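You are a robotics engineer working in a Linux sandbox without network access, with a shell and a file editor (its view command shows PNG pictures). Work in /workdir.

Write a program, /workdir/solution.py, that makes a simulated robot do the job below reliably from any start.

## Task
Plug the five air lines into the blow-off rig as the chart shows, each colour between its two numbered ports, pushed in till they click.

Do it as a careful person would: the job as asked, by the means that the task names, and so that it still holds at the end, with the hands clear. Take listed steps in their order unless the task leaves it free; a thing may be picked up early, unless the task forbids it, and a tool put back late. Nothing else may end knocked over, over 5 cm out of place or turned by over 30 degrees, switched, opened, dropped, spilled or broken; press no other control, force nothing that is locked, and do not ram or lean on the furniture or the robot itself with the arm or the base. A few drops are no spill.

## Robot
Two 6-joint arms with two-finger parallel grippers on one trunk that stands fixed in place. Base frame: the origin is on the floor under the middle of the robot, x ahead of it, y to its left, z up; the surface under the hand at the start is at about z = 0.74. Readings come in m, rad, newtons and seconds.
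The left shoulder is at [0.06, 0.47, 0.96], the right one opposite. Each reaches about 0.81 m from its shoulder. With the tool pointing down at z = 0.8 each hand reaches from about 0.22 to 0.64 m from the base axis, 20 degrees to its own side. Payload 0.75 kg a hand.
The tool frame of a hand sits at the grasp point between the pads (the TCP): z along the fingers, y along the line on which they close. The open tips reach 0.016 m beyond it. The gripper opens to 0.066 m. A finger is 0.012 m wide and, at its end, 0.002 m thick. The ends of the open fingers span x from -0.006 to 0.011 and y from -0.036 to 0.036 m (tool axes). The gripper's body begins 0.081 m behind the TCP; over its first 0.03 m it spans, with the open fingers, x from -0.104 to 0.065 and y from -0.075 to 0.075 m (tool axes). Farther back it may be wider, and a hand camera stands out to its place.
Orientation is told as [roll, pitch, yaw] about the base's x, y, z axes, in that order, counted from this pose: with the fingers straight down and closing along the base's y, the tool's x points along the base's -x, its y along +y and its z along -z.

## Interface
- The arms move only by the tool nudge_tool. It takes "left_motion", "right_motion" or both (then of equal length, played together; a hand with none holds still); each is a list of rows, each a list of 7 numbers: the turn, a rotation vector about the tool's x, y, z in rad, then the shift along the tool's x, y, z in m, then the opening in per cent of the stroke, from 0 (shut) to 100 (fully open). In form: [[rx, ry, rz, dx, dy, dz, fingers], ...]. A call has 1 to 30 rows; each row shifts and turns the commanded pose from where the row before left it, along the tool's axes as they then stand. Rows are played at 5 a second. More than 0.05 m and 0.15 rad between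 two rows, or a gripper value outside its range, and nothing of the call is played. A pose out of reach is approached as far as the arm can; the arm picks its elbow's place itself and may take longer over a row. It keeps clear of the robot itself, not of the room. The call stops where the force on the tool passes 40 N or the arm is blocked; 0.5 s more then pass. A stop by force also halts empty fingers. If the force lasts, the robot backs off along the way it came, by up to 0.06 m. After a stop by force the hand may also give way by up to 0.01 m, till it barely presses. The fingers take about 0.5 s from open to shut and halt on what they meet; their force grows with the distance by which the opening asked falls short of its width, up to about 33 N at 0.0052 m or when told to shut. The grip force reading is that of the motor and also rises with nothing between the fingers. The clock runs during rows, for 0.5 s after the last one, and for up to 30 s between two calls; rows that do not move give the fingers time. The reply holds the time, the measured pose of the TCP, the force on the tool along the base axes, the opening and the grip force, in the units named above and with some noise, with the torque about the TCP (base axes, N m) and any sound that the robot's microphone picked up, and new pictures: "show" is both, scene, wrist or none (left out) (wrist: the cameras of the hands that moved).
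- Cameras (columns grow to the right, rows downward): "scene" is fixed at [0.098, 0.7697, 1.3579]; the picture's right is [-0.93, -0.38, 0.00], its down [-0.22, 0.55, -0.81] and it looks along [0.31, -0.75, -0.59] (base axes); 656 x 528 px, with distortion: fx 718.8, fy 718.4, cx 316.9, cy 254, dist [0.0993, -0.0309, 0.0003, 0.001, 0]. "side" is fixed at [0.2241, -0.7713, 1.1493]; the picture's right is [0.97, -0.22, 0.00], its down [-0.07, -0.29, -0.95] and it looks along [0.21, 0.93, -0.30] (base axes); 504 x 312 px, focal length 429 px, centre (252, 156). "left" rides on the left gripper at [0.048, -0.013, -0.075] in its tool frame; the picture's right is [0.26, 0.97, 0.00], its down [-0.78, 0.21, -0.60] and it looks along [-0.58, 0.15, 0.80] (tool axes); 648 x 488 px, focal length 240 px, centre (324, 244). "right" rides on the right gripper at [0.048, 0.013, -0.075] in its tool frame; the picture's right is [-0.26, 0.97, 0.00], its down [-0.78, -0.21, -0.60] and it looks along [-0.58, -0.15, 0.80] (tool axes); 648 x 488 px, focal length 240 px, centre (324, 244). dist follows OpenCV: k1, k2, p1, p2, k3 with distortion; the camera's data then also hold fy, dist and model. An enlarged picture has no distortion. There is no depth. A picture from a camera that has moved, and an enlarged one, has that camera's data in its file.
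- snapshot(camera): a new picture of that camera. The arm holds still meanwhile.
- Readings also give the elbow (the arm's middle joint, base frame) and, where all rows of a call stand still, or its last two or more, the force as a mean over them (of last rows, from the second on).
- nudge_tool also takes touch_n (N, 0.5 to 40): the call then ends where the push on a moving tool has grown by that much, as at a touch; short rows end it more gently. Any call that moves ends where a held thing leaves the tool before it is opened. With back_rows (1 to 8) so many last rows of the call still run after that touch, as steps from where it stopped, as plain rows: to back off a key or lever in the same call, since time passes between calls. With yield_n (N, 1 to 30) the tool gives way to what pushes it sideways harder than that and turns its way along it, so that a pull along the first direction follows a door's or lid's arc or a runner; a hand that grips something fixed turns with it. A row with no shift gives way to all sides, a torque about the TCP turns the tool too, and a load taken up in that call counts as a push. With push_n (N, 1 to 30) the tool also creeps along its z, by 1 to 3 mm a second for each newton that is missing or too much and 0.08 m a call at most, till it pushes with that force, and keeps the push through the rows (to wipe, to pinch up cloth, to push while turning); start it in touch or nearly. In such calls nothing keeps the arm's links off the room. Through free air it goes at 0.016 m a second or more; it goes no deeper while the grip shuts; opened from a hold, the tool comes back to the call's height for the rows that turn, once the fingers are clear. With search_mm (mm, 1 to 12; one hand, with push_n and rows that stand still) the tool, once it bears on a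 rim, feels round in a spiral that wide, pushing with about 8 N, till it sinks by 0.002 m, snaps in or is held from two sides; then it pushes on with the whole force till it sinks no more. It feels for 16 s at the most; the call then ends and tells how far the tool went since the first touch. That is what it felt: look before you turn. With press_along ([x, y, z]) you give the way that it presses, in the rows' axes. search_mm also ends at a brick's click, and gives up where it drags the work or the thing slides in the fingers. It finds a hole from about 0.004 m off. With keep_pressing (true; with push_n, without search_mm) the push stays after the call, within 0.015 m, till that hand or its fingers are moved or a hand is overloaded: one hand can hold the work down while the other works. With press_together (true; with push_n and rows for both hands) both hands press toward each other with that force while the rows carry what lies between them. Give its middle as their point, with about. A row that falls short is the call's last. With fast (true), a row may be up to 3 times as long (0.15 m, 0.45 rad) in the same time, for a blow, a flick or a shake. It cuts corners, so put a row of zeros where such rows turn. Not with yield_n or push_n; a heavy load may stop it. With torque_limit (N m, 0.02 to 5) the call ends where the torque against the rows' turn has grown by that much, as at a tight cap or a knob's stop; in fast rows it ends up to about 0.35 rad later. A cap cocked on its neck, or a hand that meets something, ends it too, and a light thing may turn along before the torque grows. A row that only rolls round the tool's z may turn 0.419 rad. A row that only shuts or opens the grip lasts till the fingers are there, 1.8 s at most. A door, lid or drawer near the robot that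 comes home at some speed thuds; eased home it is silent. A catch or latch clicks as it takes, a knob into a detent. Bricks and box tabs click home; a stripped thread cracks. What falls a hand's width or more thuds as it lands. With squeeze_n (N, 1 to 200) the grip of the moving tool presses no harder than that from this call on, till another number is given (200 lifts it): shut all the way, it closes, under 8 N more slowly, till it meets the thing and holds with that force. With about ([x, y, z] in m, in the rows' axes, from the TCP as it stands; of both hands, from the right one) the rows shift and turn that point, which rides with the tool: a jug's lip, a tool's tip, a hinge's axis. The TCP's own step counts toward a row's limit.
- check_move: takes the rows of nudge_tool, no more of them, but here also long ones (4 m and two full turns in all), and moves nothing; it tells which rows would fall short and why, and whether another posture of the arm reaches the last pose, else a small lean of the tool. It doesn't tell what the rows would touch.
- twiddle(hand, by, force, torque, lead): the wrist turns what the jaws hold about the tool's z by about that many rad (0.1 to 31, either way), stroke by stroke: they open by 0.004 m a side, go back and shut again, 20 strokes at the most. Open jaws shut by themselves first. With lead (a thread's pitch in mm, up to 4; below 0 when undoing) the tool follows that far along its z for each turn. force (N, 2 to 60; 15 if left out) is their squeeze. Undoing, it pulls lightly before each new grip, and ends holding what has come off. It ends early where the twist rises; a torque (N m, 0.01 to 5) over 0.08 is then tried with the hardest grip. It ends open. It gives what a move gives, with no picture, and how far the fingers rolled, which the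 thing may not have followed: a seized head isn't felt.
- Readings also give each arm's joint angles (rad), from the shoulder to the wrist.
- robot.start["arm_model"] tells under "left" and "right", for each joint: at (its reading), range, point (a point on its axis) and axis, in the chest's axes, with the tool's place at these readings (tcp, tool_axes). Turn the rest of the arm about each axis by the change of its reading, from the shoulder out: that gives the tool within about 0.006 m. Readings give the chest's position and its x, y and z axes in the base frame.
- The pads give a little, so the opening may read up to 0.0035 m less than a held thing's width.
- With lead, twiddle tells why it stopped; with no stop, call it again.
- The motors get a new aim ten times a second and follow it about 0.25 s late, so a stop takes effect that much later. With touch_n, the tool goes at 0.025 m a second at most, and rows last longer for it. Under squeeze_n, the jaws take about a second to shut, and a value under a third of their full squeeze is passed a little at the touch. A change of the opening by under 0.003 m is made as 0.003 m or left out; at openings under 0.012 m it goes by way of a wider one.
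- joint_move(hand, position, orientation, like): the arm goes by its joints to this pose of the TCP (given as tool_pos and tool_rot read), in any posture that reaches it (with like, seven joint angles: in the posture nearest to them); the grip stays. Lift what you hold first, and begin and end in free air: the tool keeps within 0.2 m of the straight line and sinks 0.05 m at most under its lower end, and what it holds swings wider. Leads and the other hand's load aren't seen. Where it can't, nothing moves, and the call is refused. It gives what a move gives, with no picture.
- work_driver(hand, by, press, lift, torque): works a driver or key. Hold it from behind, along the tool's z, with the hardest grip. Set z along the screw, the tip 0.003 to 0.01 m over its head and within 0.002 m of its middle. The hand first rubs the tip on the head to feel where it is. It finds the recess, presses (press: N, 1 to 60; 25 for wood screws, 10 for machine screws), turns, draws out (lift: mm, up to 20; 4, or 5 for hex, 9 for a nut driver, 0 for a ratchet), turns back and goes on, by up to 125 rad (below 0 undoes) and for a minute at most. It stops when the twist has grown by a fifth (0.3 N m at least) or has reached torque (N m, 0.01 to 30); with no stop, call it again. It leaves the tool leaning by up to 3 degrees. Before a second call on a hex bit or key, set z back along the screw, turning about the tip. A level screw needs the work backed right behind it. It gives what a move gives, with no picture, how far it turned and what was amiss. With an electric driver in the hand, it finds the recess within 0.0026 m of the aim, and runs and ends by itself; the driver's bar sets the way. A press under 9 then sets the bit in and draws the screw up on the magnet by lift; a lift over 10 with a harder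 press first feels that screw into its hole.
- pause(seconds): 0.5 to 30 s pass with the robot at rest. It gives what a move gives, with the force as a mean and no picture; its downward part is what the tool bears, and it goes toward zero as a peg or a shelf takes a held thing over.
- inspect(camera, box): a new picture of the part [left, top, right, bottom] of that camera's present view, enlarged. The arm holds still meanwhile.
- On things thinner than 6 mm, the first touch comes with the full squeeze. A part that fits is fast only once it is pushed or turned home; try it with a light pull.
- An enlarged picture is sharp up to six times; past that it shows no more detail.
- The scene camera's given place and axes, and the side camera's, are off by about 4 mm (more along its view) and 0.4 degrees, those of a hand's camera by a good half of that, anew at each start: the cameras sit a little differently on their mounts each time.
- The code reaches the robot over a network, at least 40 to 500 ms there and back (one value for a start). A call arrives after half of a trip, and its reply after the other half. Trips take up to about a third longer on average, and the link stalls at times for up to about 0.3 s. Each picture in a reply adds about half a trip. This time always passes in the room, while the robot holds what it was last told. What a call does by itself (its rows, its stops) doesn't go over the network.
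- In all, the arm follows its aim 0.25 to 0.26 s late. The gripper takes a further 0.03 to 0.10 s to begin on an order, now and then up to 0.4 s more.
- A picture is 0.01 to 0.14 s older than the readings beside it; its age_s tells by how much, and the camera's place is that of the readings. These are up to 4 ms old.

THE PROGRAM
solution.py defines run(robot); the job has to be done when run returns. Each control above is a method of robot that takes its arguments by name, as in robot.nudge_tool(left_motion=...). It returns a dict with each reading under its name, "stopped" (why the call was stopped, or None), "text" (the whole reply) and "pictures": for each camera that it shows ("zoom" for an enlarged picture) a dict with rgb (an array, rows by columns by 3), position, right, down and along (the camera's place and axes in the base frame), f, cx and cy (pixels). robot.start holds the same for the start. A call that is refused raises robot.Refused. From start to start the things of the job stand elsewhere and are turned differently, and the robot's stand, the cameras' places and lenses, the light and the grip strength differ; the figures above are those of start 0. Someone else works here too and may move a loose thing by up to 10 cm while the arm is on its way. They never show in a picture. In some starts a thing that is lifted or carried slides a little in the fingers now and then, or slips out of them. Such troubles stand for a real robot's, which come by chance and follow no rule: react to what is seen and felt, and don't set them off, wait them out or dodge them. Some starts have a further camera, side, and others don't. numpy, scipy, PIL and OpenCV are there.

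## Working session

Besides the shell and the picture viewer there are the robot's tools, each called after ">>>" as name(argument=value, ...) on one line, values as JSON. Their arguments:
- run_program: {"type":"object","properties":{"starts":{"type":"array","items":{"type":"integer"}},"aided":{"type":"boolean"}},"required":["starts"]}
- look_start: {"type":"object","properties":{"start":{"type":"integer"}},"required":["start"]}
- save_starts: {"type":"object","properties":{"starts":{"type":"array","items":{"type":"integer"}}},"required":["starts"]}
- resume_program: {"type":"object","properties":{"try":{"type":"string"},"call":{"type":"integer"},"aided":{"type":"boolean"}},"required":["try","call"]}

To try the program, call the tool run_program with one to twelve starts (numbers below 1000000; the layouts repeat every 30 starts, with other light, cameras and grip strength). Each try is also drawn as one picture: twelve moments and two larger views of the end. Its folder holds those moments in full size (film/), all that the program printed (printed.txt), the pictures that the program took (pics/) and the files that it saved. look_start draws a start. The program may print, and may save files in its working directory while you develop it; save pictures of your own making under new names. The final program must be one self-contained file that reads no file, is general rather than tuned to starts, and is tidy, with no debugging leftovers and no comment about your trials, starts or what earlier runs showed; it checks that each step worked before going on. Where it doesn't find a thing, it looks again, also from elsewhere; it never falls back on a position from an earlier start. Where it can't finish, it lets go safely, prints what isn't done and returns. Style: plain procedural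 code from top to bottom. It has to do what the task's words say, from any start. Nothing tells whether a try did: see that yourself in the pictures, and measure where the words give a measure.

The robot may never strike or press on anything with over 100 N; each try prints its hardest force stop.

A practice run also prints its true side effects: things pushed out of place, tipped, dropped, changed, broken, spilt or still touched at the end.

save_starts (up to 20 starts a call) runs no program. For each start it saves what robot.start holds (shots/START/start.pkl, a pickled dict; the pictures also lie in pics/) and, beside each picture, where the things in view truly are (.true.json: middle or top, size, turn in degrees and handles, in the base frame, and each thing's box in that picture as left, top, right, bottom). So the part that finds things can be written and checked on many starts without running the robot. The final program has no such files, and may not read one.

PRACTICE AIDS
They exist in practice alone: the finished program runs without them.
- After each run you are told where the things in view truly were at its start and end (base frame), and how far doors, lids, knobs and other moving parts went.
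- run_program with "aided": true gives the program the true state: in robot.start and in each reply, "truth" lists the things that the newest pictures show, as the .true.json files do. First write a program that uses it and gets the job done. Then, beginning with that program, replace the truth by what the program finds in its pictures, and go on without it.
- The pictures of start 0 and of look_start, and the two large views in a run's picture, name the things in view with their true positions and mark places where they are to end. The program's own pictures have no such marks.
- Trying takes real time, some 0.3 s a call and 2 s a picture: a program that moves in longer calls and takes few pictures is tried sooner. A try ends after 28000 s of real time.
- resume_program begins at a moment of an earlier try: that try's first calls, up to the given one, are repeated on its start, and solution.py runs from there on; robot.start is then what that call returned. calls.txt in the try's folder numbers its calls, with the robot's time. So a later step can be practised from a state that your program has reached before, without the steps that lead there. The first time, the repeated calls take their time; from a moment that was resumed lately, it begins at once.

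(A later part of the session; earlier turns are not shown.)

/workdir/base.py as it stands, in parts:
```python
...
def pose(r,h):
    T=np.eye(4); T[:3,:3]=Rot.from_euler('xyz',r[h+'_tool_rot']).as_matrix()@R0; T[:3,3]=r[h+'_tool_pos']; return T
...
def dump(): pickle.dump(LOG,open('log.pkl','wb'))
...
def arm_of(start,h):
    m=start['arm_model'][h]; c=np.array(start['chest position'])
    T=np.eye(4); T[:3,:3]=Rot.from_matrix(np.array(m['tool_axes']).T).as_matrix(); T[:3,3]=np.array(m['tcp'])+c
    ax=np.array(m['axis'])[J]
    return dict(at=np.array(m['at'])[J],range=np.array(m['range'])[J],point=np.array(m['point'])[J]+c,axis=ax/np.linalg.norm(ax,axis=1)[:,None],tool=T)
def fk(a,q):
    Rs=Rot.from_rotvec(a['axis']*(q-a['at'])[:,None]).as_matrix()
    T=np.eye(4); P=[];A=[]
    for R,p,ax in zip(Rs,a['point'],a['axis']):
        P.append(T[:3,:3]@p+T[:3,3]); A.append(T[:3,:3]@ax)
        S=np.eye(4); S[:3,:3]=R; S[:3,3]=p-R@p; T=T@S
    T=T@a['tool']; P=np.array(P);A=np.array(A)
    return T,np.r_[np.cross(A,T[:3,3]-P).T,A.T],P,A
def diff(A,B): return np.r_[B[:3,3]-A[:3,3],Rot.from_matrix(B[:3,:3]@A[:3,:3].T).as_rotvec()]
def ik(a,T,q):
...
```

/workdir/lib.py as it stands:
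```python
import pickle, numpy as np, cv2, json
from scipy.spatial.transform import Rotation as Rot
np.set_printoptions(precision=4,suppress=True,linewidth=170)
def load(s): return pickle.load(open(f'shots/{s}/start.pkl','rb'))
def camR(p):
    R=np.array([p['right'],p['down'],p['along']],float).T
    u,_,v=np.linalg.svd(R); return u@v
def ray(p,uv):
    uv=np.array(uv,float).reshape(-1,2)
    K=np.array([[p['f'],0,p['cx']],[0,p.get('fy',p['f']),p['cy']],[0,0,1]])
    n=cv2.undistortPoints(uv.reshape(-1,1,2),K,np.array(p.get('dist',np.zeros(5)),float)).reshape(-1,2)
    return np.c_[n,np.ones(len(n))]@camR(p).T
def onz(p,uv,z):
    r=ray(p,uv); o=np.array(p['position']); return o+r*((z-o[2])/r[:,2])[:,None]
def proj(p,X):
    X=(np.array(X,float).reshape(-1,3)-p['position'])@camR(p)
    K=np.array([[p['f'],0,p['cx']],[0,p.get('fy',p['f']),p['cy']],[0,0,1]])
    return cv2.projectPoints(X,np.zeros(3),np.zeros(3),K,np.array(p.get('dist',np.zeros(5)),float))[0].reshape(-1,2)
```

View /workdir/v/a.png

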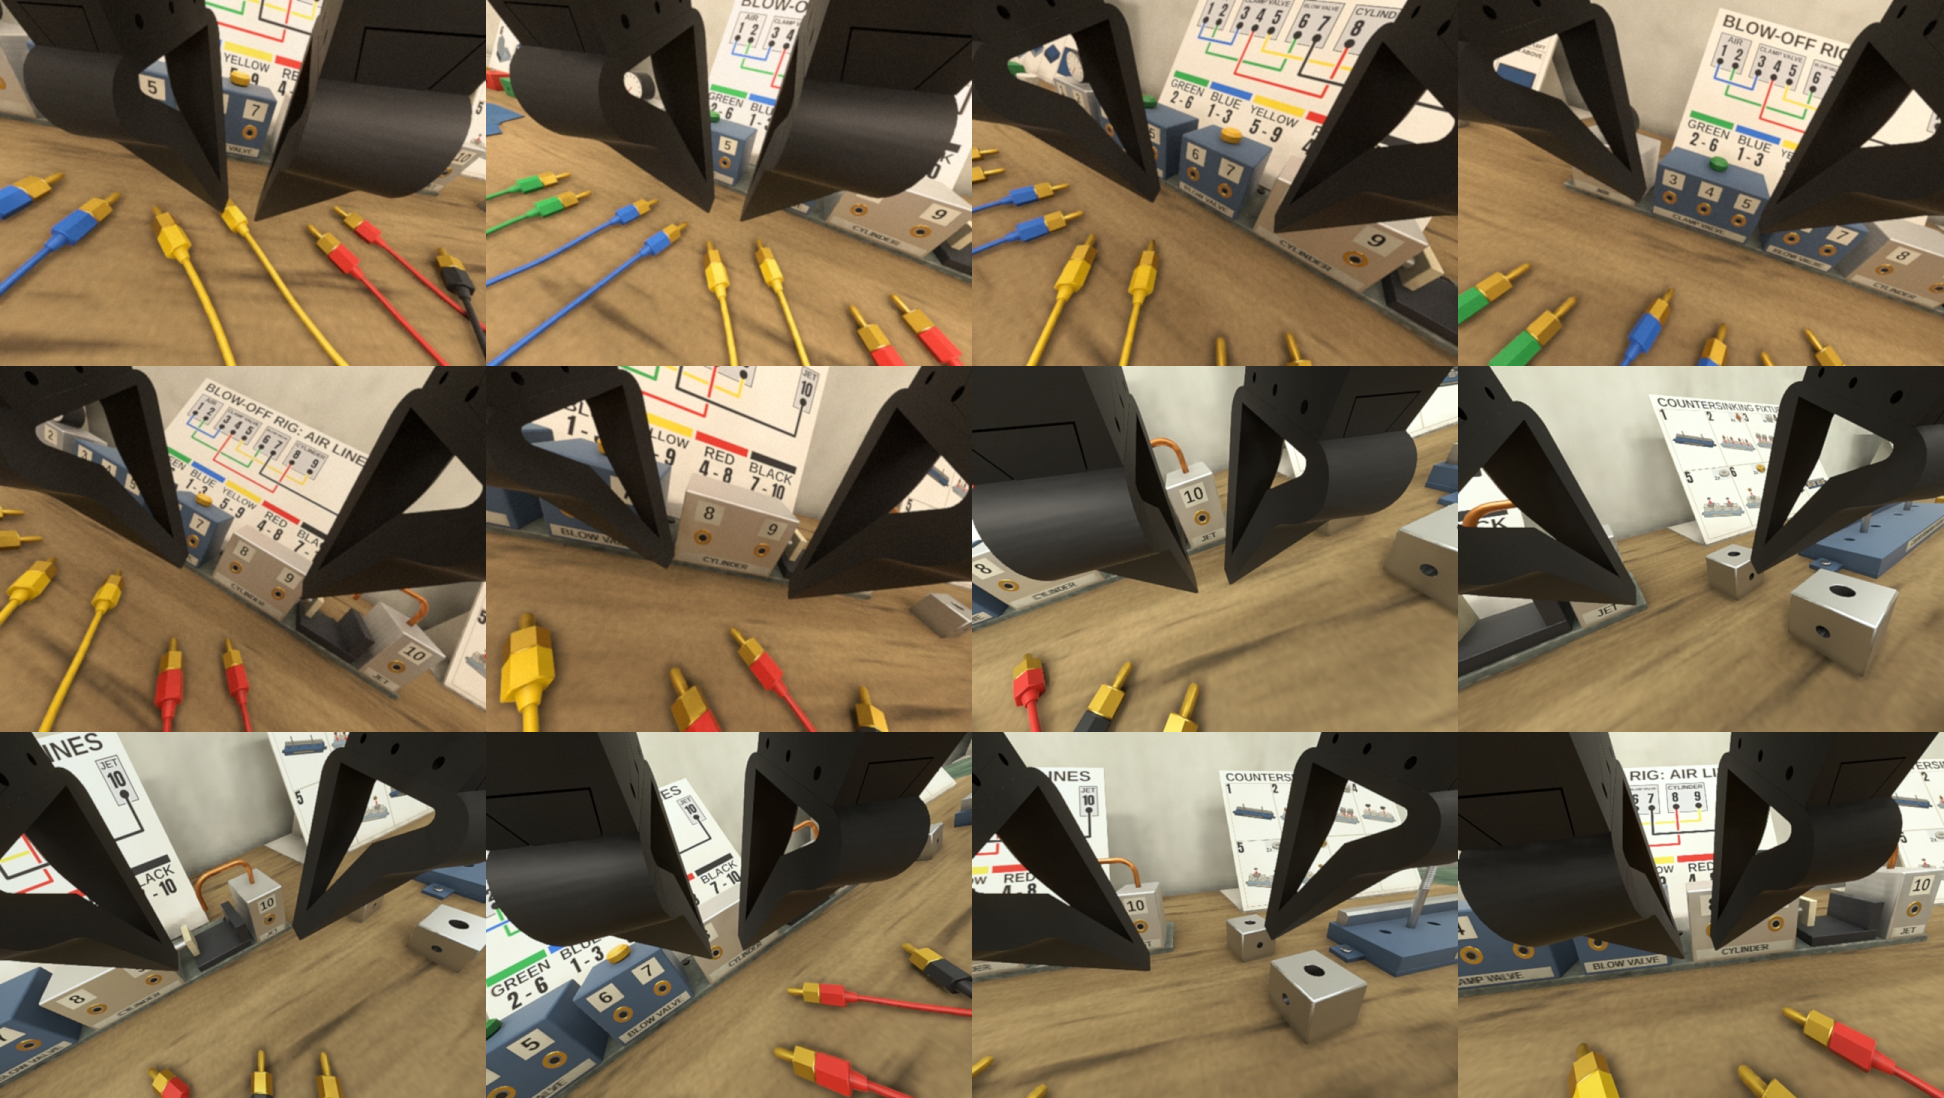

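```bash
cd /workdir; cat > rig.py <<'E'
from lib import *
from base import *
# rig frame: x into the ports, y to the left, z up, origin on the port line
PAR=dict(ro=8.5,ri=4.6,rh=3.7,rx=-0.5,lw=12,lt=34.6,lb=15.4,pt=-19.5,pb=-30.4,bot=-33,top=40,tab=-40,fx=-5,
 y0=284,y1=242,y2=179,y3=137,y4=95,y5=33,y6=-9,y7=-74,y8=-134,y9=-284,
 w0=39,w1=59.5,w2=39,w3=48,w4=19,bw=3,end=320)
BL=[(0,1),(2,4),(5,6),(7,8),(9,9)]
def model(p):
    P=[];N=[];F=[];G=[]
    def seg(a,b,n,f,g,step=5):
        k=max(2,int(np.linalg.norm(np.subtract(a,b))/step+0.5)) if step>0 else -step
        for s in (np.arange(k)+0.5)/k*0.9+0.05: P.append(np.add(a,np.subtract(b,a)*s));N.append(n);F.append(f);G.append(g)
    def rect(y,w,t,b,f,g,ny,nz):
        seg((0,y+w,t),(0,y-w,t),(0,0,-1),f,g,-ny);seg((0,y+w,b),(0,y-w,b),(0,0,1),f,g,-ny)
        seg((0,y+w,t),(0,y+w,b),(0,-1,0),f,g,-nz);seg((0,y-w,t),(0,y-w,b),(0,1,0),f,g,-nz)
    for i in range(10):
        y=p[f'y{i}']
        for k,r,s,f,g in((16,p['ro'],-1,1,0),(8,p['ri'],1,1,1)):
            for a in (np.arange(k)+.5)*2*np.pi/k:
                d=np.array([0,np.cos(a),np.sin(a)]); P.append(d*r+[p['rx'],y,0]);N.append(d*s);F.append(f);G.append(g)
        rect(y,p['lw'],p['lt'],p['lb'],0,2 if 2<=i<=6 else 3,4,4)
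    for b,(i,j) in enumerate(BL):
        y=(p[f'y{i}']+p[f'y{j}'])/2
        rect(y,p[f'w{b}'],p['pt'],p['pb'],0,4 if b in(1,2) else 5,[10,16,10,12,5][b],2)
    seg((p['fx'],p['end'],p['tab']),(p['fx'],-p['end'],p['tab']),(0,0,-1),1,6,-60)
    return np.array(P)/1000,np.array(N,float),np.array(F),np.array(G)
def feats(pic):
    im=cv2.GaussianBlur(pic['rgb'].astype(np.float32),(0,0),0.7)
    dark=(cv2.GaussianBlur(im.max(2),(0,0),1.5)<62).astype(np.uint8)
    k=int(pic['f']/240*9)|1
    dark=cv2.dilate(cv2.morphologyEx(dark,cv2.MORPH_OPEN,np.ones((k+4,k+4),np.uint8)),np.ones((k,k),np.uint8))
    return np.dstack([im.mean(2),im[...,0]-im[...,2],dark.astype(np.float32)])
def pj(pic,T,X):
    Y=(X-T[:3,3])@T[:3,:3]; n=Y[...,:2]/np.maximum(Y[...,2:],1e-3)
    if 'dist' in pic:
        k=pic['dist']; r2=np.minimum((n**2).sum(-1,keepdims=True),1); n=n*(1+k[0]*r2+k[1]*r2**2)
    return n*[pic['f'],pic.get('fy',pic['f'])]+[pic['cx'],pic['cy']]
def samp(img,uv):
    s=uv.shape[:-1]; m=uv.reshape(-1,s[-1],2).astype(np.float32)
    out=np.concatenate([cv2.remap(img,m[i:i+30000],None,cv2.INTER_LINEAR,borderMode=cv2.BORDER_CONSTANT,borderValue=(np.nan,)*4) for i in range(0,len(m),30000)])
    return out.reshape(*s,-1)
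def measure(pic,ft,T,M,W):
    P,N,F,G=M; uv=pj(pic,T,P); t=pj(pic,T,P+np.cross(N,[1,0,0])*1e-4)-uv; n=t[:,::-1]*[1,-1]; n/=np.linalg.norm(n,axis=1)[:,None]+1e-12
    n*=np.sign(((pj(pic,T,P+N*1e-4)-uv)*n).sum(1))[:,None]
    s=np.arange(-W-1.5,W+1.6,0.5); v=samp(ft,uv[:,None]+n[:,None]*s[:,None])
    ok=np.isfinite(v).all((1,2))&(((P-T[:3,3])@T[:3,2])>0.02); v=np.nan_to_num(v)
    a=v[np.arange(len(P)),:,F]; d=(a[:,4:]-a[:,:-4])*(v[:,2:-2,2]<0.5); s=s[2:-2]
    k=np.argmax(d[:,1:-1]*np.exp(-0.5*(s[1:-1]/W)**2),1)+1; i=np.arange(len(P))
    l,c,r=d[i,k-1],d[i,k],d[i,k+1]; off=s[k]+0.25*np.clip((r-l)/np.maximum(2*c-l-r,1e-3),-2,2)
    ok&=(c>5)&(c>=l)&(c>=r)
    return uv+n*off[:,None],n,ok*np.minimum(c/25,1)
def step(T,x):
    U=T.copy(); U[:3,:3]=Rot.from_rotvec(x[3:]).as_matrix()@T[:3,:3]; U[:3,3]+=x[:3]; return U
def track(pic,ft,T0,M,Ws,sig=(0.01,0.05),T=None):
    T=T0.copy() if T is None else T; Pi=np.diag(np.repeat(1/np.array(sig)**2,3))
    for W in Ws:
        m,n,w=measure(pic,ft,T,M,W)
        for it in range(3):
            uv=pj(pic,T,M[0]); r=((m-uv)*n).sum(1)
            Jm=np.stack([((pj(pic,step(T,e*1e-5),M[0])-uv)*n).sum(1)/1e-5 for e in np.eye(6)],1)
            sc=max(0.3*W,0.5); ww=w/(1+(r/sc)**2)**2/sc**2
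            H=Jm.T@(Jm*ww[:,None])+Pi
            T=step(T,np.linalg.solve(H,Jm.T@(ww*r)+Pi@diff(T,T0)))
    return T,H,(m,n,w,r)
def camT(pic):
    T=np.eye(4); T[:3,:3]=camR(pic); T[:3,3]=pic['position']; return T
def contrast(pic,ft,Ts,M,gap):
    P,N,F,G=M; out=[]
    for T in Ts:
        v=samp(ft,pj(pic,T,np.stack([P+N*gap,P-N*gap]))); i=np.arange(len(P))
        d=(v[0,i,F]-v[1,i,F])*(v[0,:,2]+v[1,:,2]<0.1); out.append(np.nansum(np.clip(d,-30,30)))
    return np.array(out)/30
def rigT(x,y,yaw):
    T=np.eye(4); T[:3,:3]=Rot.from_euler('z',yaw).as_matrix(); T[:3,3]=x,y,0.74-PAR['tab']/1000; return T
def find_rig(pics,M):
    P,N,F,G=M; k=np.flatnonzero(np.isin(G,(0,2,4)))[::2]; P,N,F=P[k],N[k],F[k]
    X=np.stack([P+N*0.003,P-N*0.003],1); fts=[cv2.GaussianBlur(feats(p),(0,0),1.0) for p in pics]
    gx,gy=np.meshgrid(np.arange(0.48,0.70,0.004),np.arange(-0.2,0.2,0.004)); g=np.c_[gx.ravel(),gy.ravel(),0*gx.ravel()]
    best=[]
    for yaw in np.radians(np.arange(-9,9.1,1)):
        T=rigT(0,0,yaw); Y=(X@T[:3,:3].T+T[:3,3]).reshape(-1,3); s=0
        for p,ft in zip(pics,fts):
            v=samp(ft,pj(p,camT(p),(Y[None]+g[:,None]).astype(np.float32))).reshape(len(g),-1,2,3)
            d=np.where(F==0,v[:,:,0,0]-v[:,:,1,0],v[:,:,0,1]-v[:,:,1,1]); s=s+np.nansum(np.clip(d,-30,30),1)/30
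        i=s.argmax(); best.append((s[i],*g[i,:2],yaw))
    return max(best)
E
cat > t3.py <<'E'
from rig import *
import time
M=model(PAR); ims=[]
for s in (0,10,5,2):
    d=load(s); p=d['pictures']['scene']; t=time.time(); b=find_rig([p],M); print(s,b,time.time()-t)
    T=np.linalg.inv(rigT(*b[1:]))@camT(p); T,H,_=track(p,feats(p),T,M,(3,2,1.5),(0.005,0.01))
    im=cv2.resize(p['rgb'][...,::-1],None,fx=2,fy=2,interpolation=cv2.INTER_CUBIC); uv=pj(p,T,M[0])*2+.5
    for u in uv: cv2.circle(im,np.int32(u+.5),0,(0,0,255),-1)
    c=np.clip(uv.mean(0),(450,300),(860,756)).astype(int); ims.append(im[c[1]-300:c[1]+300,c[0]-450:c[0]+450])
cv2.imwrite('v/a.png',np.vstack([np.hstack(ims[:2]),np.hstack(ims[2:])]))
E
python3 t3.py
```

```text
0 (np.float32(102.78991), np.float64(0.544), np.float64(0.05200000000000021), np.float64(0.0)) 3.6712563037872314
10 (np.float32(126.20236), np.float64(0.54), np.float64(-0.08399999999999991), np.float64(-0.017453292519943295)) 3.3744592666625977
5 (np.float32(126.07434), np.float64(0.504), np.float64(0.11600000000000027), np.float64(-0.017453292519943295)) 3.9646778106689453
2 (np.float32(45.484814), np.float64(0.54), np.float64(0.05200000000000021), np.float64(-0.017453292519943295)) 3.1873388290405273
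```

View /workdir/v/a.png

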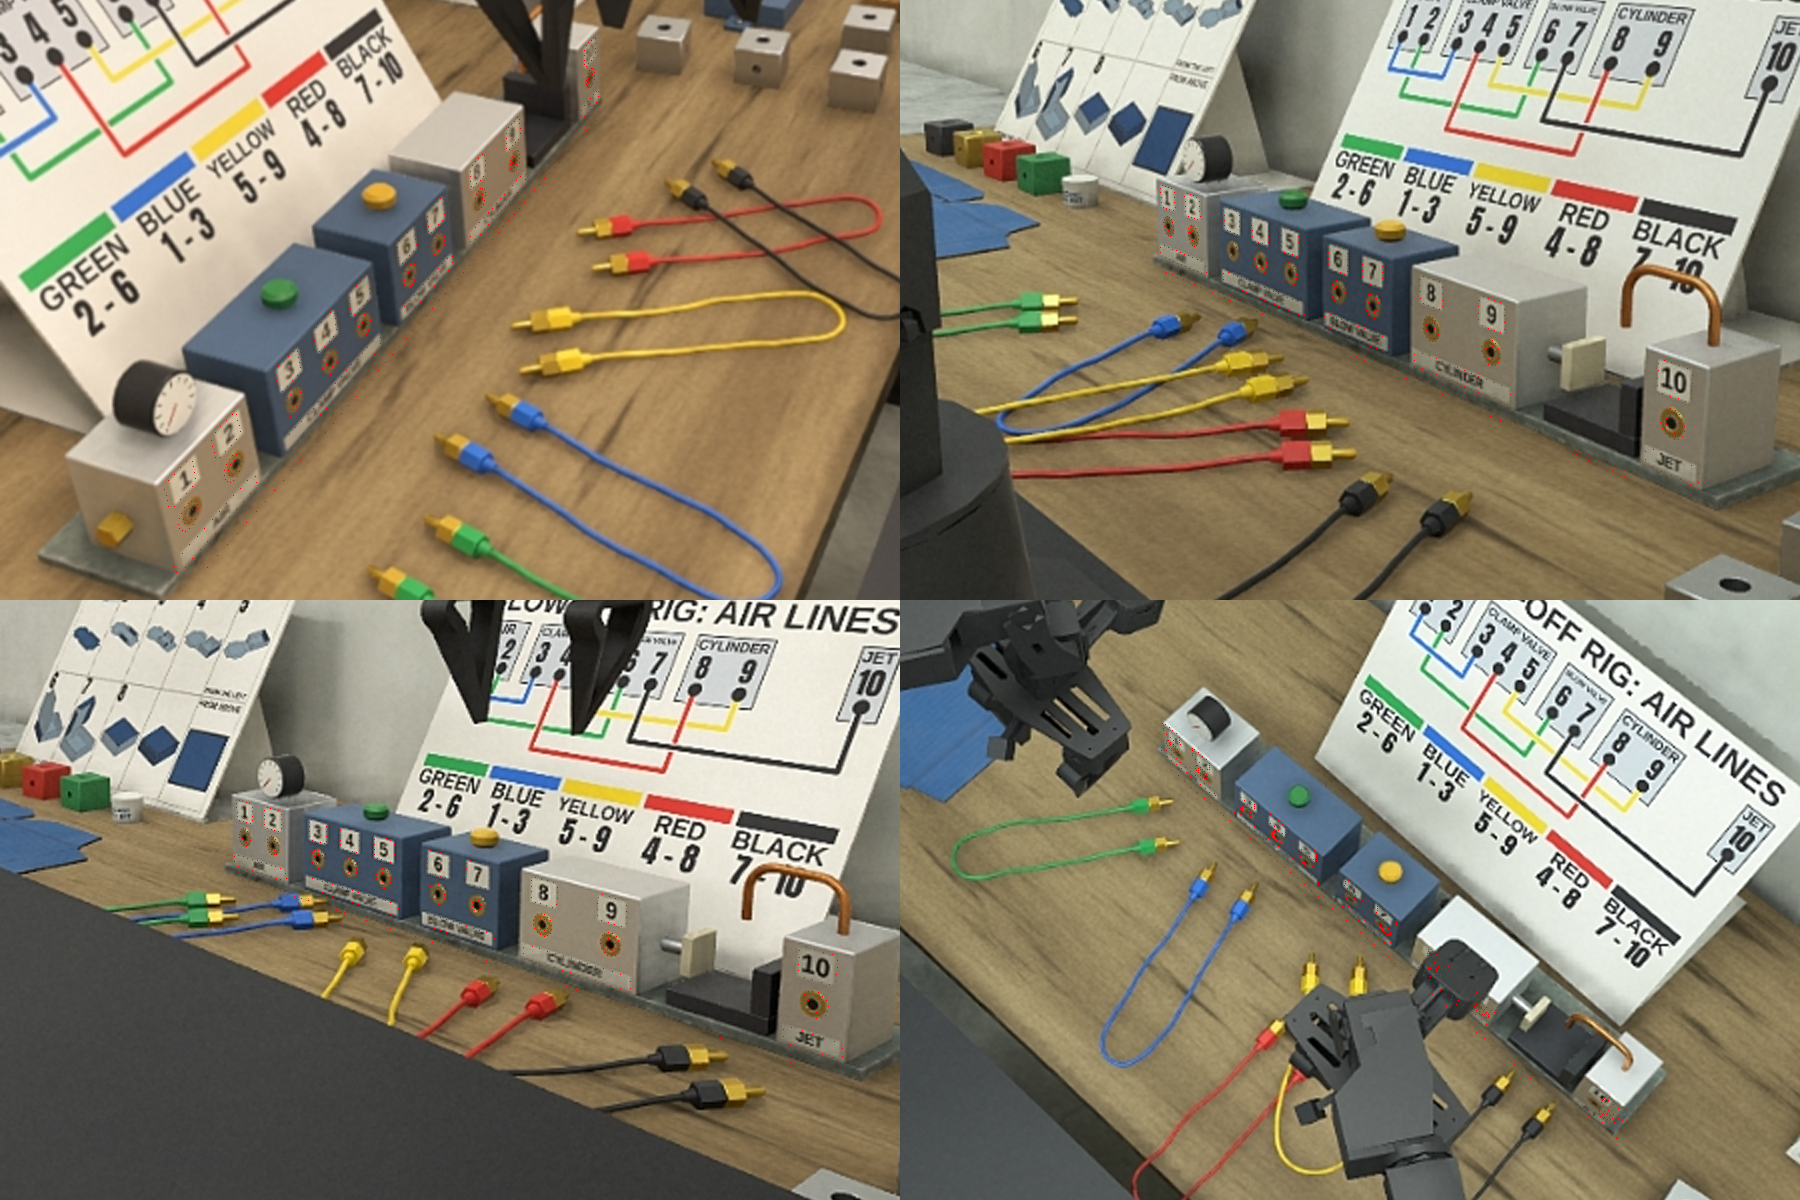

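```bash
cd /workdir; cat >> rig.py <<'E'
def rot_search(pic,ft,T,M,span=7,stp=0.7):
    P,N,F,G=M; k=np.flatnonzero(np.isin(G,(0,2,3,4,5,6)))[::2]; P,N,F=P[k],N[k],F[k]
    X=np.stack([P+N*0.003,P-N*0.003],1); ft=cv2.GaussianBlur(ft,(0,0),1.5)
    uv=pj(pic,T,P); k=(np.abs(uv-[324,244])<[380,300]).all(1)&((P-T[:3,3])@T[:3,2]>0.03); X=X[k];F=F[k]
    a=np.radians(np.arange(-span,span+.01,stp)); rv=np.stack(np.meshgrid(a,a,a[::2]),-1).reshape(-1,3)
    Rs=Rot.from_rotvec(rv).as_matrix(); Y=((X.reshape(-1,3)-T[:3,3])@T[:3,:3]).astype(np.float32)
    v=samp(ft,pj(pic,np.eye(4,dtype=np.float32),Y[None]@Rs.astype(np.float32))).reshape(len(rv),-1,2,3)
    d=np.where(F==0,v[:,:,0,0]-v[:,:,1,0],v[:,:,0,1]-v[:,:,1,1])*(v[:,:,0,2]+v[:,:,1,2]<0.1); s=np.nansum(np.clip(d,-30,30),1)/30
    U=T.copy(); U[:3,:3]=T[:3,:3]@Rs[s.argmax()]; return U,s.max()
E
cat > t4.py <<'E'
from rig import *
M=model(PAR); out=[]
for s in range(4):
    L=pickle.load(open(f'runs/004_start{s}/log.pkl','rb')); st=L[0][1]
    b=find_rig([st['pictures']['scene'],st['pictures']['side']],M); G=rigT(*b[1:]); print(b)
    for i,(tag,r) in enumerate(L):
        if tag=='view':
            p=r['pictures'][r['hand']]; ft=feats(p); T0=np.linalg.inv(G)@camT(p); T,sc=rot_search(p,ft,T0,M)
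            T,H,(m,n,w,rr)=track(p,ft,T0,M,(8,6,4,3,2,2),(0.01,0.08),T)
        elif tag=='zoom':
            p=r['pictures']['zoom']; ft=feats(p); T,H,(m,n,w,rr)=track(p,ft,T,M,(4,3,2),(0.01,0.08))
        else: continue
        inl=(w*(np.abs(rr)<1)).sum(); sd=np.sqrt(np.diag(np.linalg.inv(H))); e=diff(T0,T)
        out.append(dict(s=s,i=i,tag=tag,T=T,inl=inl,G=G,hand=r['hand']))
        if s==0 and tag=='view': print(r['hand'],int(sc),int(inl),int(w.sum()),np.round(e[:3]*1000,1),np.round(np.degrees(e[3:]),1),np.round(sd[:3].max()*1000,1))
pickle.dump(out,open('views.pkl','wb'))
E
python3 t4.py
```

```text
(np.float32(100.52997), np.float64(0.544), np.float64(0.056000000000000216), np.float64(0.017453292519943295))
left 25 54 57 [-8.1 -4.   3.4] [-1.2  0.2 -1. ] 2.1
left 42 90 94 [-9.2 -9.8  5.5] [-1.2  0.4  0.3] 1.5
left 44 94 106 [-5.  -5.4  4.3] [-1.9  0.3 -1. ] 0.7
left 106 223 236 [-8.7 -2.8  4.3] [-1.  -0.3  0.2] 0.6
left 38 102 112 [-3.  -9.7  6.7] [-1.7  1.2 -1.2] 1.2
left 29 58 63 [-4.1 -8.3  3.7] [-1.7  0.6 -0.3] 1.4
left 41 103 115 [ -5.9 -10.6   3.6] [-1.2 -0.4  0.8] 0.9
left 74 216 224 [-10.3  -8.9  14. ] [-1.4  2.7  0.3] 2.2
left 76 183 197 [-15.8  -2.3   6.1] [-1.3  0.3 -0.5] 2.4
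left 80 210 215 [-10.7  -2.8   3.4] [-0.9  0.4 -0. ] 0.6
left 84 165 175 [-9.3 -2.5  3. ] [-0.5 -0.7  1.1] 0.9
left 21 49 49 [-12.6   0.1   3.4] [-0.9  0.2  0.6] 2.0
left 59 105 116 [-10.3  -5.8   2.2] [-1.5 -0.9  0.2] 1.8
left 84 141 148 [-6.9 -5.9  6.1] [-1.4  1.  -0.5] 1.0
left 68 107 130 [  3.7 -11.5  -3.9] [0.4 0.8 1.3] 1.5
left 36 101 108 [ -4.4 -11.    5.7] [-1.3  0.4  0.3] 0.7
left 87 158 168 [-8.3 -7.6  5. ] [-1.3  0.4  0. ] 1.2
left 77 186 192 [-12.1 -11.3  10.1] [-1.2  2.5 -0.2] 3.1
left 83 207 217 [ -9.7 -11.8   9. ] [-1.3  1.6 -0.2] 1.5
left 95 250 271 [ -3.7 -12.3   4.9] [-1.   0.6  0. ] 0.6
left 36 76 79 [-11.   -5.8   4.9] [-0.4  1.2  0.6] 3.3
left 37 121 135 [ -6.4 -12.2   4. ] [-1.3 -0.5  0.5] 0.9
right 30 45 49 [ 7.8 -2.9  8.8] [-3.4  3.6  3.5] 1.3
right 7 8 9 [-3.1 -4.8  5.6] [-6.8 -0.7  1.7] 8.3
right 39 127 134 [  1.9 -13.4   3.9] [-3.2  0.   3.9] 0.7
right 81 157 159 [-3.8 -4.8  4.9] [-3.2 -1.   2.7] 0.7
right 12 11 12 [-1.6  2.4  1.5] [-3.5 -1.8  3.3] 7.9
right 62 147 154 [ 0.1 -6.   5.7] [-3.  -0.4  2.8] 0.7
right 95 230 247 [-4.  -6.7  8.9] [-2.6 -0.5  2.8] 1.8
right 38 83 93 [ -0.7 -11.    3.5] [-2.9  1.   4.3] 1.3
right 19 16 18 [ 5.3 -1.6 -1.6] [ 0.9 -2.  -8.2] 8.9
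right 30 63 64 [-1.5  1.6  1. ] [-4.  -2.2  1. ] 5.2
right 53 140 153 [-14.   -5.7  10. ] [-3.8 -0.1  1.5] 2.5
right 39 125 135 [-0.9 -8.4  3.8] [-2.5 -0.6  3.2] 1.1
right 66 122 127 [-5.5 -6.8  4.5] [-2.5 -1.9  3.2] 0.8
right 19 24 25 [-7.4 -8.6  6.7] [-5.1 -1.1  2.5] 6.4
right 29 75 75 [ -0.4 -10.    5.2] [-3.7  0.5  3.2] 1.9
right 6 3 3 [ 0.3 -0.1  0.3] [-3.5 -0.2  1.6] 9.8
right 54 99 119 [  0.2 -16.7  -3.1] [-1.7 -0.1  4.7] 0.9
right 15 33 35 [-2.8  7.5  4.2] [-1.5  0.7 -2.3] 6.4
right 111 208 212 [-1.6 -6.1  3.7] [-2.9 -0.6  3.3] 0.6
right 37 73 79 [ -0.9 -16.8   0.6] [-2.7 -2.1  4.2] 2.1
right 37 82 88 [ 3.  -8.9  4.3] [-3.3  0.2  3.4] 0.9
right 70 160 171 [-0.7 -9.4  4.2] [-3.  -1.   3.1] 0.5
(np.float32(75.577614), np.float64(0.54), np.float64(0.01600000000000018), np.float64(0.0))
(np.float32(89.319916), np.float64(0.54), np.float64(0.05200000000000021), np.float64(-0.017453292519943295))
(np.float32(113.16289), np.float64(0.54), np.float64(0.00400000000000017), np.float64(0.0))
```

```bash
cd /workdir; cat > t5.py <<'E'
from rig import *
import rig
V=[v for v in pickle.load(open('views.pkl','rb')) if v['inl']>100]
Ls={s:pickle.load(open(f'runs/004_start{s}/log.pkl','rb')) for s in range(4)}
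for v in V:
    r=Ls[v['s']][v['i']][1]; v['pic']=r['pictures'][v['hand'] if v['tag']=='view' else 'zoom']
print(len(V))
P=dict(PAR); keys=[k for k in P if k not in('y0','y9','rh','bot','top','bw','end')]
for it in range(4):
    M=model(P); Ms=[model({**P,k:P[k]+0.01})[0] for k in keys]; A=np.eye(len(keys))*1e-2; b=np.zeros(len(keys)); RR=[]
    for v in V:
        p=v['pic']; T,H,(m,n,w,r)=track(p,feats(p),v['T'],M,(3,2) if v['tag']=='view' else (5,3),(0.01,0.08)); v['T']=T
        uv=pj(p,T,M[0]); r=((m-uv)*n).sum(1); ww=w/(1+(r/(1.5 if it<2 else 0.7))**2)**2
        Jp=np.stack([((pj(p,step(T,e*1e-5),M[0])-uv)*n).sum(1)/1e-5 for e in np.eye(6)],1)
        Jm=np.stack([((pj(p,T,Q)-uv)*n).sum(1)/0.01 for Q in Ms],1)
        sw=np.sqrt(ww)[:,None]; Q,_=np.linalg.qr(Jp*sw); Z=Jm*sw; Z=Z-Q@(Q.T@Z); A+=Z.T@Z; b+=Z.T@(r*sw[:,0]); RR.append(r[w>0.5])
    d=np.linalg.solve(A,b)
    for k,x in zip(keys,d): P[k]+=x
    print(np.median(np.abs(np.concatenate(RR))))
print({k:round(float(x),2) for k,x in P.items()})
pickle.dump(P,open('par.pkl','wb'))
# scale and height from fixed cameras
M=model(P); Jall=[];rall=[];res=[]
for s in range(30):
    d=load(s); pics=[d['pictures'][c] for c in('scene','side')]; b=find_rig(pics,M); G=rigT(*b[1:]); o=[]
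    for p in pics:
        T0=np.linalg.inv(G)@camT(p); T,H,(m,n,w,r)=track(p,feats(p),T0,M,(3,2,1.5),(0.02,0.02)); Gc=camT(p)@np.linalg.inv(T); o.append((Gc,np.linalg.norm(T[:3,3]),w.sum(),np.array(p['position'])))
    res.append(o); print(s,int(b[0]),np.round(b[1:],3),[(np.round(g[:3,3],3).tolist(),int(w)) for g,_,w,_ in o])
pickle.dump(res,open('fixed.pkl','wb'))
E
python3 t5.py
```

```text
114
0.19795580428087867
0.15529851136670303
0.15307063398574242
0.1525120481798194
{'ro': 8.36, 'ri': 4.48, 'rh': 3.7, 'rx': 0.46, 'lw': 11.64, 'lt': 34.45, 'lb': 15.32, 'pt': -18.54, 'pb': -29.6, 'bot': -33.0, 'top': 40.0, 'tab': -40.9, 'fx': 1.71, 'y0': 284.0, 'y1': 242.12, 'y2': 179.34, 'y3': 137.57, 'y4': 95.83, 'y5': 33.21, 'y6': -8.54, 'y7': -73.24, 'y8': -133.74, 'y9': -284.0, 'w0': 38.07, 'w1': 58.59, 'w2': 37.71, 'w3': 49.08, 'w4': 18.92, 'bw': 3.0, 'end': 320.0}
0 102 [0.54  0.056 0.   ] [([0.553, 0.038, 0.767], 243), ([0.54, 0.061, 0.778], 252)]
1 80 [0.54  0.012 0.   ] [([0.55, -0.004, 0.758], 206), ([0.547, 0.028, 0.77], 224)]
2 92 [ 0.54   0.052 -0.017] [([0.546, 0.055, 0.766], 176), ([0.554, 0.07, 0.769], 248)]
3 114 [0.54  0.004 0.017] [([0.558, -0.024, 0.753], 329), ([0.548, 0.019, 0.773], 206)]
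4 110 [0.54  0.008 0.017] [([0.544, 0.018, 0.772], 192), ([0.555, -0.017, 0.768], 271)]
5 179 [ 0.492  0.104 -0.017] [([0.496, 0.11, 0.781], 262), ([0.508, 0.087, 0.767], 255)]
6 44 [ 0.54  -0.04   0.035] [([0.54, -0.041, 0.781], 93), ([0.547, -0.03, 0.772], 141)]
7 98 [0.54  0.008 0.   ] [([0.548, -0.003, 0.762], 153), ([0.551, 0.031, 0.768], 285)]
8 141 [ 0.536  0.    -0.017] [([0.544, 0.015, 0.77], 219), ([0.554, -0.024, 0.77], 289)]
9 84 [ 0.536 -0.044  0.017] [([0.552, -0.072, 0.746], 300), ([0.54, -0.035, 0.772], 193)]
10 152 [ 0.536 -0.092 -0.017] [([0.555, -0.064, 0.772], 389), ([0.545, -0.105, 0.777], 244)]
11 64 [0.532 0.012 0.   ] [([0.55, -0.014, 0.751], 239), ([0.531, 0.009, 0.782], 70)]
12 69 [0.496 0.012 0.   ] [([0.491, 0.004, 0.788], 155), ([0.503, -0.011, 0.776], 228)]
13 113 [ 0.548 -0.032  0.017] [([0.563, -0.066, 0.757], 280), ([0.556, -0.014, 0.771], 239)]
14 140 [0.556 0.028 0.   ] [([0.566, 0.044, 0.775], 300), ([0.565, 0.013, 0.772], 207)]
15 126 [0.548 0.108 0.017] [([0.566, 0.081, 0.762], 351), ([0.555, 0.089, 0.773], 241)]
16 79 [ 0.536  0.    -0.017] [([0.546, 0.019, 0.763], 284), ([0.551, -0.022, 0.77], 219)]
17 136 [ 0.54  -0.044  0.   ] [([0.554, -0.068, 0.752], 242), ([0.554, -0.02, 0.768], 269)]
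18 108 [ 0.496 -0.1    0.   ] [([0.512, -0.126, 0.757], 284), ([0.497, -0.095, 0.775], 223)]
19 121 [0.54  0.104 0.   ] [([0.547, 0.097, 0.775], 221), ([0.54, 0.11, 0.781], 195)]
20 94 [ 0.54  -0.004 -0.035] [([0.543, 0.002, 0.777], 161), ([0.542, 0.008, 0.78], 194)]
21 110 [0.552 0.    0.017] [([0.57, -0.024, 0.765], 377), ([0.553, 0.002, 0.776], 75)]
22 109 [0.544 0.056 0.017] [([0.554, 0.028, 0.758], 264), ([0.543, 0.06, 0.779], 235)]
23 61 [ 0.552  0.012 -0.017] [([0.563, 0.031, 0.763], 303), ([0.551, 0.014, 0.78], 55)]
24 102 [ 0.54  -0.032  0.017] [([0.54, -0.032, 0.782], 67), ([0.556, -0.07, 0.766], 320)]
25 96 [ 0.488 -0.092 -0.017] [([0.499, -0.07, 0.754], 236), ([0.506, -0.103, 0.772], 237)]
26 76 [0.544 0.012 0.   ] [([0.542, 0.013, 0.785], 50), ([0.556, 0.032, 0.77], 282)]
27 84 [ 0.54  -0.004  0.   ] [([0.558, -0.027, 0.75], 279), ([0.544, 0.009, 0.779], 218)]
28 76 [0.54  0.068 0.017] [([0.557, 0.04, 0.753], 257), ([0.538, 0.069, 0.794], 92)]
29 124 [ 0.544  0.    -0.017] [([0.554, 0.022, 0.771], 293), ([0.55, -0.018, 0.771], 212)]
```

```bash
cd /workdir; cat > t6.py <<'E'
from rig import *
P=pickle.load(open('par.pkl','rb')); res=pickle.load(open('fixed.pkl','rb'))
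for sc in (0.95,0.96,0.97,0.98):
    M=model({k:v*sc for k,v in P.items()}); D=[];Z=[];Y=[]
    for s in range(30):
        d=load(s); o=[]
        for c,(g,_,w0,cp) in zip(('scene','side'),res[s]):
            p=d['pictures'][c]; g=g.copy(); g[:3,3]=cp+(g[:3,3]-cp)*sc; T=np.linalg.inv(g)@camT(p)
            T,H,(m,n,w,r)=track(p,feats(p),T,M,(2,1.5,1.5),(0.05,0.05)); g=camT(p)@np.linalg.inv(T); o.append((g,w.sum(),cp))
        if min(o[0][1],o[1][1])>180 and o[0][2][1]*o[1][2][1]<-0.2:
            D.append((o[0][0][1,3]-o[1][0][1,3])*np.sign(o[0][2][1])); Z+= [o[0][0][2,3],o[1][0][2,3]]; Y.append([np.degrees(Rot.from_matrix(x[0][:3,:3]).as_rotvec()[2]) for x in o])
    print(sc,len(D),np.mean(D),np.std(D),np.mean(Z),np.std(Z),0.74-P['tab']*sc/1000)
print(np.round(Y,1).T)
E
python3 t6.py
```

```text
0.95 19 0.02799201534338538 0.013532493587819225 0.7869814893320061 0.006757924409643 0.7788508713101182
0.96 19 0.012623227885951289 0.013631933730947596 0.7820786168144405 0.0072278047074102415 0.7792598278502247
0.97 19 -0.0024149754414910314 0.013560567543967554 0.7772289093716651 0.008121791907303158 0.7796687843903313
0.98 19 -0.017961833239076963 0.013767991373191702 0.7722874594740815 0.009144794951809747 0.7800777409304377
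[[-0.1 -0.  -0.2  1.1 -0.2  0.2 -0.2  0.   0.1  0.7  0.  -0.2 -0.2 -0.3  0.3  0.2 -0.1 -0.4 -0.3]
 [-0.1 -0.4 -0.  -0.2 -0.1  0.2 -0.2  0.6 -0.3  0.3 -0.1 -0.2  0.2  0.5 -0.1  0.1 -3.4  0.2 -0.6]]
```

```bash
cd /workdir; cat > t7.py <<'E'
from rig import *
P=pickle.load(open('par.pkl','rb')); P={k:v*0.966 for k,v in P.items()}; M=model(P)
V=[v for v in pickle.load(open('views.pkl','rb'))]
Ls={s:pickle.load(open(f'runs/004_start{s}/log.pkl','rb')) for s in range(4)}
out=[]
for v in V:
    L=Ls[v['s']]; r=L[v['i']][1]; h=v['hand']; p=r['pictures'][h if v['tag']=='view' else 'zoom']
    T=v['T'].copy(); T[:3,3]*=0.966
    T,H,(m,n,w,rr)=track(p,feats(p),T,M,(4,3,2,2),(0.1,0.5)); inl=(w*(np.abs(rr)<1)).sum()
    q=np.array(r[h+'_joint angles'])[J]; a=arm_of(L[0][1],h); q=ik(a,pose(r,h),q)
    if v['tag']=='view':
        qp=np.array(L[v['i']-1][1][h+'_joint angles'])[J]; qc=ik(a,r['cmd'],q)
    if inl>70: out.append(dict(s=v['s'],h=h,T=T,H=H,q=q,qp=qp,qc=qc,cam=camT(p),a=a,tag=v['tag'],G=v['G'],F=r[h+'_wrist_force'],tool=pose(r,h)))
pickle.dump(out,open('cal.pkl','wb')); print(len(out))
E
python3 t7.py; cat > t8.py <<'E'
from rig import *
D=pickle.load(open('cal.pkl','rb'))
def grav(a,q):
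    T,Jm,P,A=fk(a,q); ms=[(1,0.8,(P[1]+P[2])/2),(2,0.7,P[2]*0.6+P[4]*0.4),(5,0.9,T[:3,3]-T[:3,2]*0.12-T[:3,0]*0.008)]
    return np.array([sum(np.cross(c-P[j],[0,0,-9.81*m])@A[j] for k,m,c in ms if k>=j) for j in range(6)])
def run(feat,verbose=False):
    tot=[]
    for s in range(4):
      for h in('left','right'):
        V=[d for d in D if d['s']==s and d['h']==h]; G=rigT(0.543,V[0]['G'][1,3],0); G[2,3]=0.779
        rows=[];
        for d in V:
            T0=np.linalg.inv(G)@d['cam']; e=diff(T0,d['T']); _,_,P,A=fk(d['a'],d['q']); c=d['cam'][:3,3]
            Jc=np.r_[np.cross(A,c-P).T,A.T]; Rc=d['cam'][:3,:3]; Z=np.zeros((3,3))
            cols=[Jc,np.block([[Rc,Z],[Z,Rc]]),np.array([[1,0,0,0,0,0],[0,1,0,0,0,0],[0,0,1,0,0,0],[-T0[1,3],T0[0,3],0,0,0,1]]).T]
            sig=[0.04]*6+[0.0025]*3+[0.004]*3+[0.008,0.008,0.001,0.005]
            tau=grav(d['a'],d['q'])
            if 'g' in feat: cols.append(Jc*tau); sig+=[0.001,0.005,0.005,0.02,0.02,0.02]
            if 's' in feat: cols.append(Jc*np.tanh(tau/0.03)); sig+=[0.01]*6
            if 'd' in feat: cols.append(Jc*np.tanh((d['qc']-d['q'])/0.002)); sig+=[0.01]*6
            if 'm' in feat: cols.append(Jc*np.tanh((d['q']-d['qp'])/0.02)); sig+=[0.01]*6
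            if 'q' in feat: cols.append(Jc*(d['q']-d['a']['at'])); sig+=[0.02]*6
            Cv=np.linalg.inv(d['H'])+np.diag([0.0003**2]*3+[0.002**2]*3)
            rows.append((np.hstack(cols),e,np.linalg.inv(Cv)))
        N=np.diag(1/np.array(sig)**2)+sum(A.T@W@A for A,e,W in rows); x=np.linalg.solve(N,sum(A.T@W@e for A,e,W in rows))
        R=np.array([e-A@x for A,e,W in rows]); chi=[(e-A@x)@W@(e-A@x) for A,e,W in rows]
        tot.append(np.median(chi))
        if verbose: print(s,h,len(V),'rms',np.round(np.median(np.abs(R),0)*[1e3,1e3,1e3,57,57,57],2),'off',np.round(np.degrees(x[:6]),1),'mount',np.round(x[6:12]*1e3,1),np.round(x[12:16]*1e3,1),'\n   ',np.round(np.degrees(x[16:]),2))
    print(feat,np.round(tot,1))
for f in('','g','s','d','m','q','gs','gm','gd','gsm','gsq'): run(f)
run('gs',True)
print(np.array([grav(d['a'],d['q']) for d in D[:8]]))
E
python3 t8.py
```

```text
Traceback (most recent call last):
  File "/workdir/t7.py", line 10, in <module>
    q=np.array(r[h+'_joint angles'])[J]; a=arm_of(L[0][1],h); q=ik(a,pose(r,h),q)
               ~^^^^^^^^^^^^^^^^^^^
KeyError: 'left_joint angles'
Traceback (most recent call last):
  File "/workdir/t8.py", line 2, in <module>
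    D=pickle.load(open('cal.pkl','rb'))
                  ~~~~^^^^^^^^^^^^^^^^
FileNotFoundError: [Errno 2] No such file or directory: 'cal.pkl'
```

```bash
cd /workdir; sed -i "s/^    q=np.array(r\[h+'_joint angles'\])/    if v['tag']=='zoom': r=L[v['i']-1][1]\n    q=np.array(r[h+'_joint angles'])/" t7.py; python3 t7.py; python3 t8.py
```

```text
Traceback (most recent call last):
  File "/workdir/t7.py", line 13, in <module>
    qp=np.array(L[v['i']-1][1][h+'_joint angles'])[J]; qc=ik(a,r['cmd'],q)
                ~~~~~~~~~~~~~~^^^^^^^^^^^^^^^^^^^
KeyError: 'left_joint angles'
Traceback (most recent call last):
  File "/workdir/t8.py", line 2, in <module>
    D=pickle.load(open('cal.pkl','rb'))
                  ~~~~^^^^^^^^^^^^^^^^
FileNotFoundError: [Errno 2] No such file or directory: 'cal.pkl'
```

```bash
cd /workdir; sed -i "s/qp=np.array(L\[v\['i'\]-1\]\[1\]/qp=np.array([x for t,x in L[:v['i']] if t!='zoom'][-1]/" t7.py; python3 t7.py; python3 t8.py
```

```text
178
 [  4.3   9.3 242.5   5.1   9.9 163.3  16.   16.4]
g [  3.9  11.3 248.7   4.3   9.3 137.3  15.4  19.9]
s [  4.5  10.3 147.9   4.9   9.7 152.9  14.4  16.4]
d [  3.9  10.1 246.    5.7   9.4 150.8  20.2  19.8]
m [  3.7  10.  261.8   5.2   9.2 178.9  15.6  18.8]
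q [  2.9   9.8 269.2   4.5   7.4 143.2  11.7  20.8]
gs [  4.   11.5 159.2   4.5   9.  128.   17.3  21. ]
gm [  3.7   9.6 244.6   4.6   9.7 157.4  16.8  20. ]
gd [  3.7   9.9 275.3   5.1   8.4 160.1  19.2  19.7]
gsm [  3.8  10.8 218.6   4.8   9.4 138.8  18.   20.4]
gsq [  2.7   7.9 190.7   4.8   8.2 139.2  13.5  19.5]
0 left 24 rms [0.42 0.56 0.62 0.06 0.22 0.08] off [ 0.2 -0.2  0.3 -0.1 -1.2 -0.3] mount [ 0.5 -2.7  2.7  0.4 -3.5 -2.7] [-5.4 -1.5 -1.6  1.1] 
    [ 0.    0.02 -0.19  0.2   0.21  0.03  0.   -0.01  0.02 -0.   -0.01 -0.04]
0 right 17 rms [0.35 1.1  0.46 0.09 0.16 0.21] off [ 0.3  1.2 -1.4 -2.1  1.4 -1.3] mount [-1.4  2.1  2.9  2.6 -5.6 -4.5] [-5.3  1.4 -0.5 -1.3] 
    [ 0.   -0.03  0.01 -1.3   1.57  0.07  0.    0.08 -0.09 -0.46 -0.44 -0.29]
1 left 28 rms [1.04 3.83 2.38 0.75 0.52 0.38] off [ 0.4 -3.8  2.4  4.3  1.   1.7] mount [  7.7   1.6  -3.9 -27.8 -14.3 -12.2] [ 29.6  -5.7 -12.4  -4.3] 
    [ 0.    0.09  0.39  0.48  0.41 -1.29  0.   -0.23  0.15 -0.92  1.61 -1.44]
1 right 19 rms [0.36 0.3  0.61 0.04 0.18 0.07] off [-0.3 -0.4  0.9  1.2  1.   0.9] mount [-0.3  1.4  0.3  1.2  0.3  0.5] [ 4.2  6.7 -1.3 -0.5] 
    [ 0.    0.03 -0.14 -0.07  0.73 -0.07  0.   -0.02  0.06 -0.12 -0.09 -0.13]
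2 left 26 rms [0.75 0.41 0.54 0.07 0.2  0.13] off [-0.2 -1.5  2.1  0.8 -0.3 -0.8] mount [-0.5  1.3 -0.1  1.1  3.7  2.9] [ 5.9 -5.5 -1.9  0.1] 
    [ 0.    0.13 -0.29 -0.47 -0.57 -0.01  0.   -0.09  0.13 -0.   -0.03 -0.3 ]
2 right 16 rms [5.38 1.95 2.35 0.78 0.51 0.8 ] off [ 1.6  1.9 -0.3 -1.6 -1.8  2.4] mount [ 4.4  1.1  1.5  6.5 -2.9 -2.1] [ -1.1 -19.1   2.    3.8] 
    [ 0.   -0.08 -0.35 -2.99  1.9   0.11  0.    0.12 -0.02  0.09 -0.29  0.36]
3 left 28 rms [1.28 1.07 0.78 0.11 0.36 0.1 ] off [-0.1  1.6 -0.8  1.1  0.8 -2.7] mount [ 2.3  0.2 -1.7  0.6 -1.6 -0.8] [ 2.6 -3.8  3.9  0.3] 
    [ 0.   -0.11  0.01 -0.5   0.01 -0.13  0.    0.1  -0.05 -0.1   0.06 -0.03]
3 right 20 rms [2.09 1.68 0.66 0.18 0.35 0.31] off [-0.3  2.2 -1.7  1.5  0.6 -2.9] mount [ 5.4  2.9  0.2 -0.6 -3.3 -4. ] [-1.4 -8.6  2.3  1.3] 
    [ 0.   -0.15  0.13 -0.79  0.34 -0.08  0.    0.14 -0.11  0.17  0.01 -0.26]
gs [  4.   11.5 159.2   4.5   9.  128.   17.3  21. ]
[[ 0.      7.2014  3.111   0.2252  0.1084  0.0042]
 [ 0.      8.8153  3.5024  0.2528  0.1196  0.0059]
 [ 0.      8.8153  3.5024  0.2528  0.1196  0.0059]
 [ 0.      6.2466  3.0795  0.1098  0.2961  0.0097]
 [ 0.      8.3947  3.4635  0.3105  0.1696  0.021 ]
 [ 0.      8.9729  3.6115  0.0665  0.3436  0.0141]
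 [ 0.      8.5414  3.6028 -0.0254  0.3555  0.0185]
 [ 0.      6.6414  2.6704  0.081   0.257   0.0084]]
```

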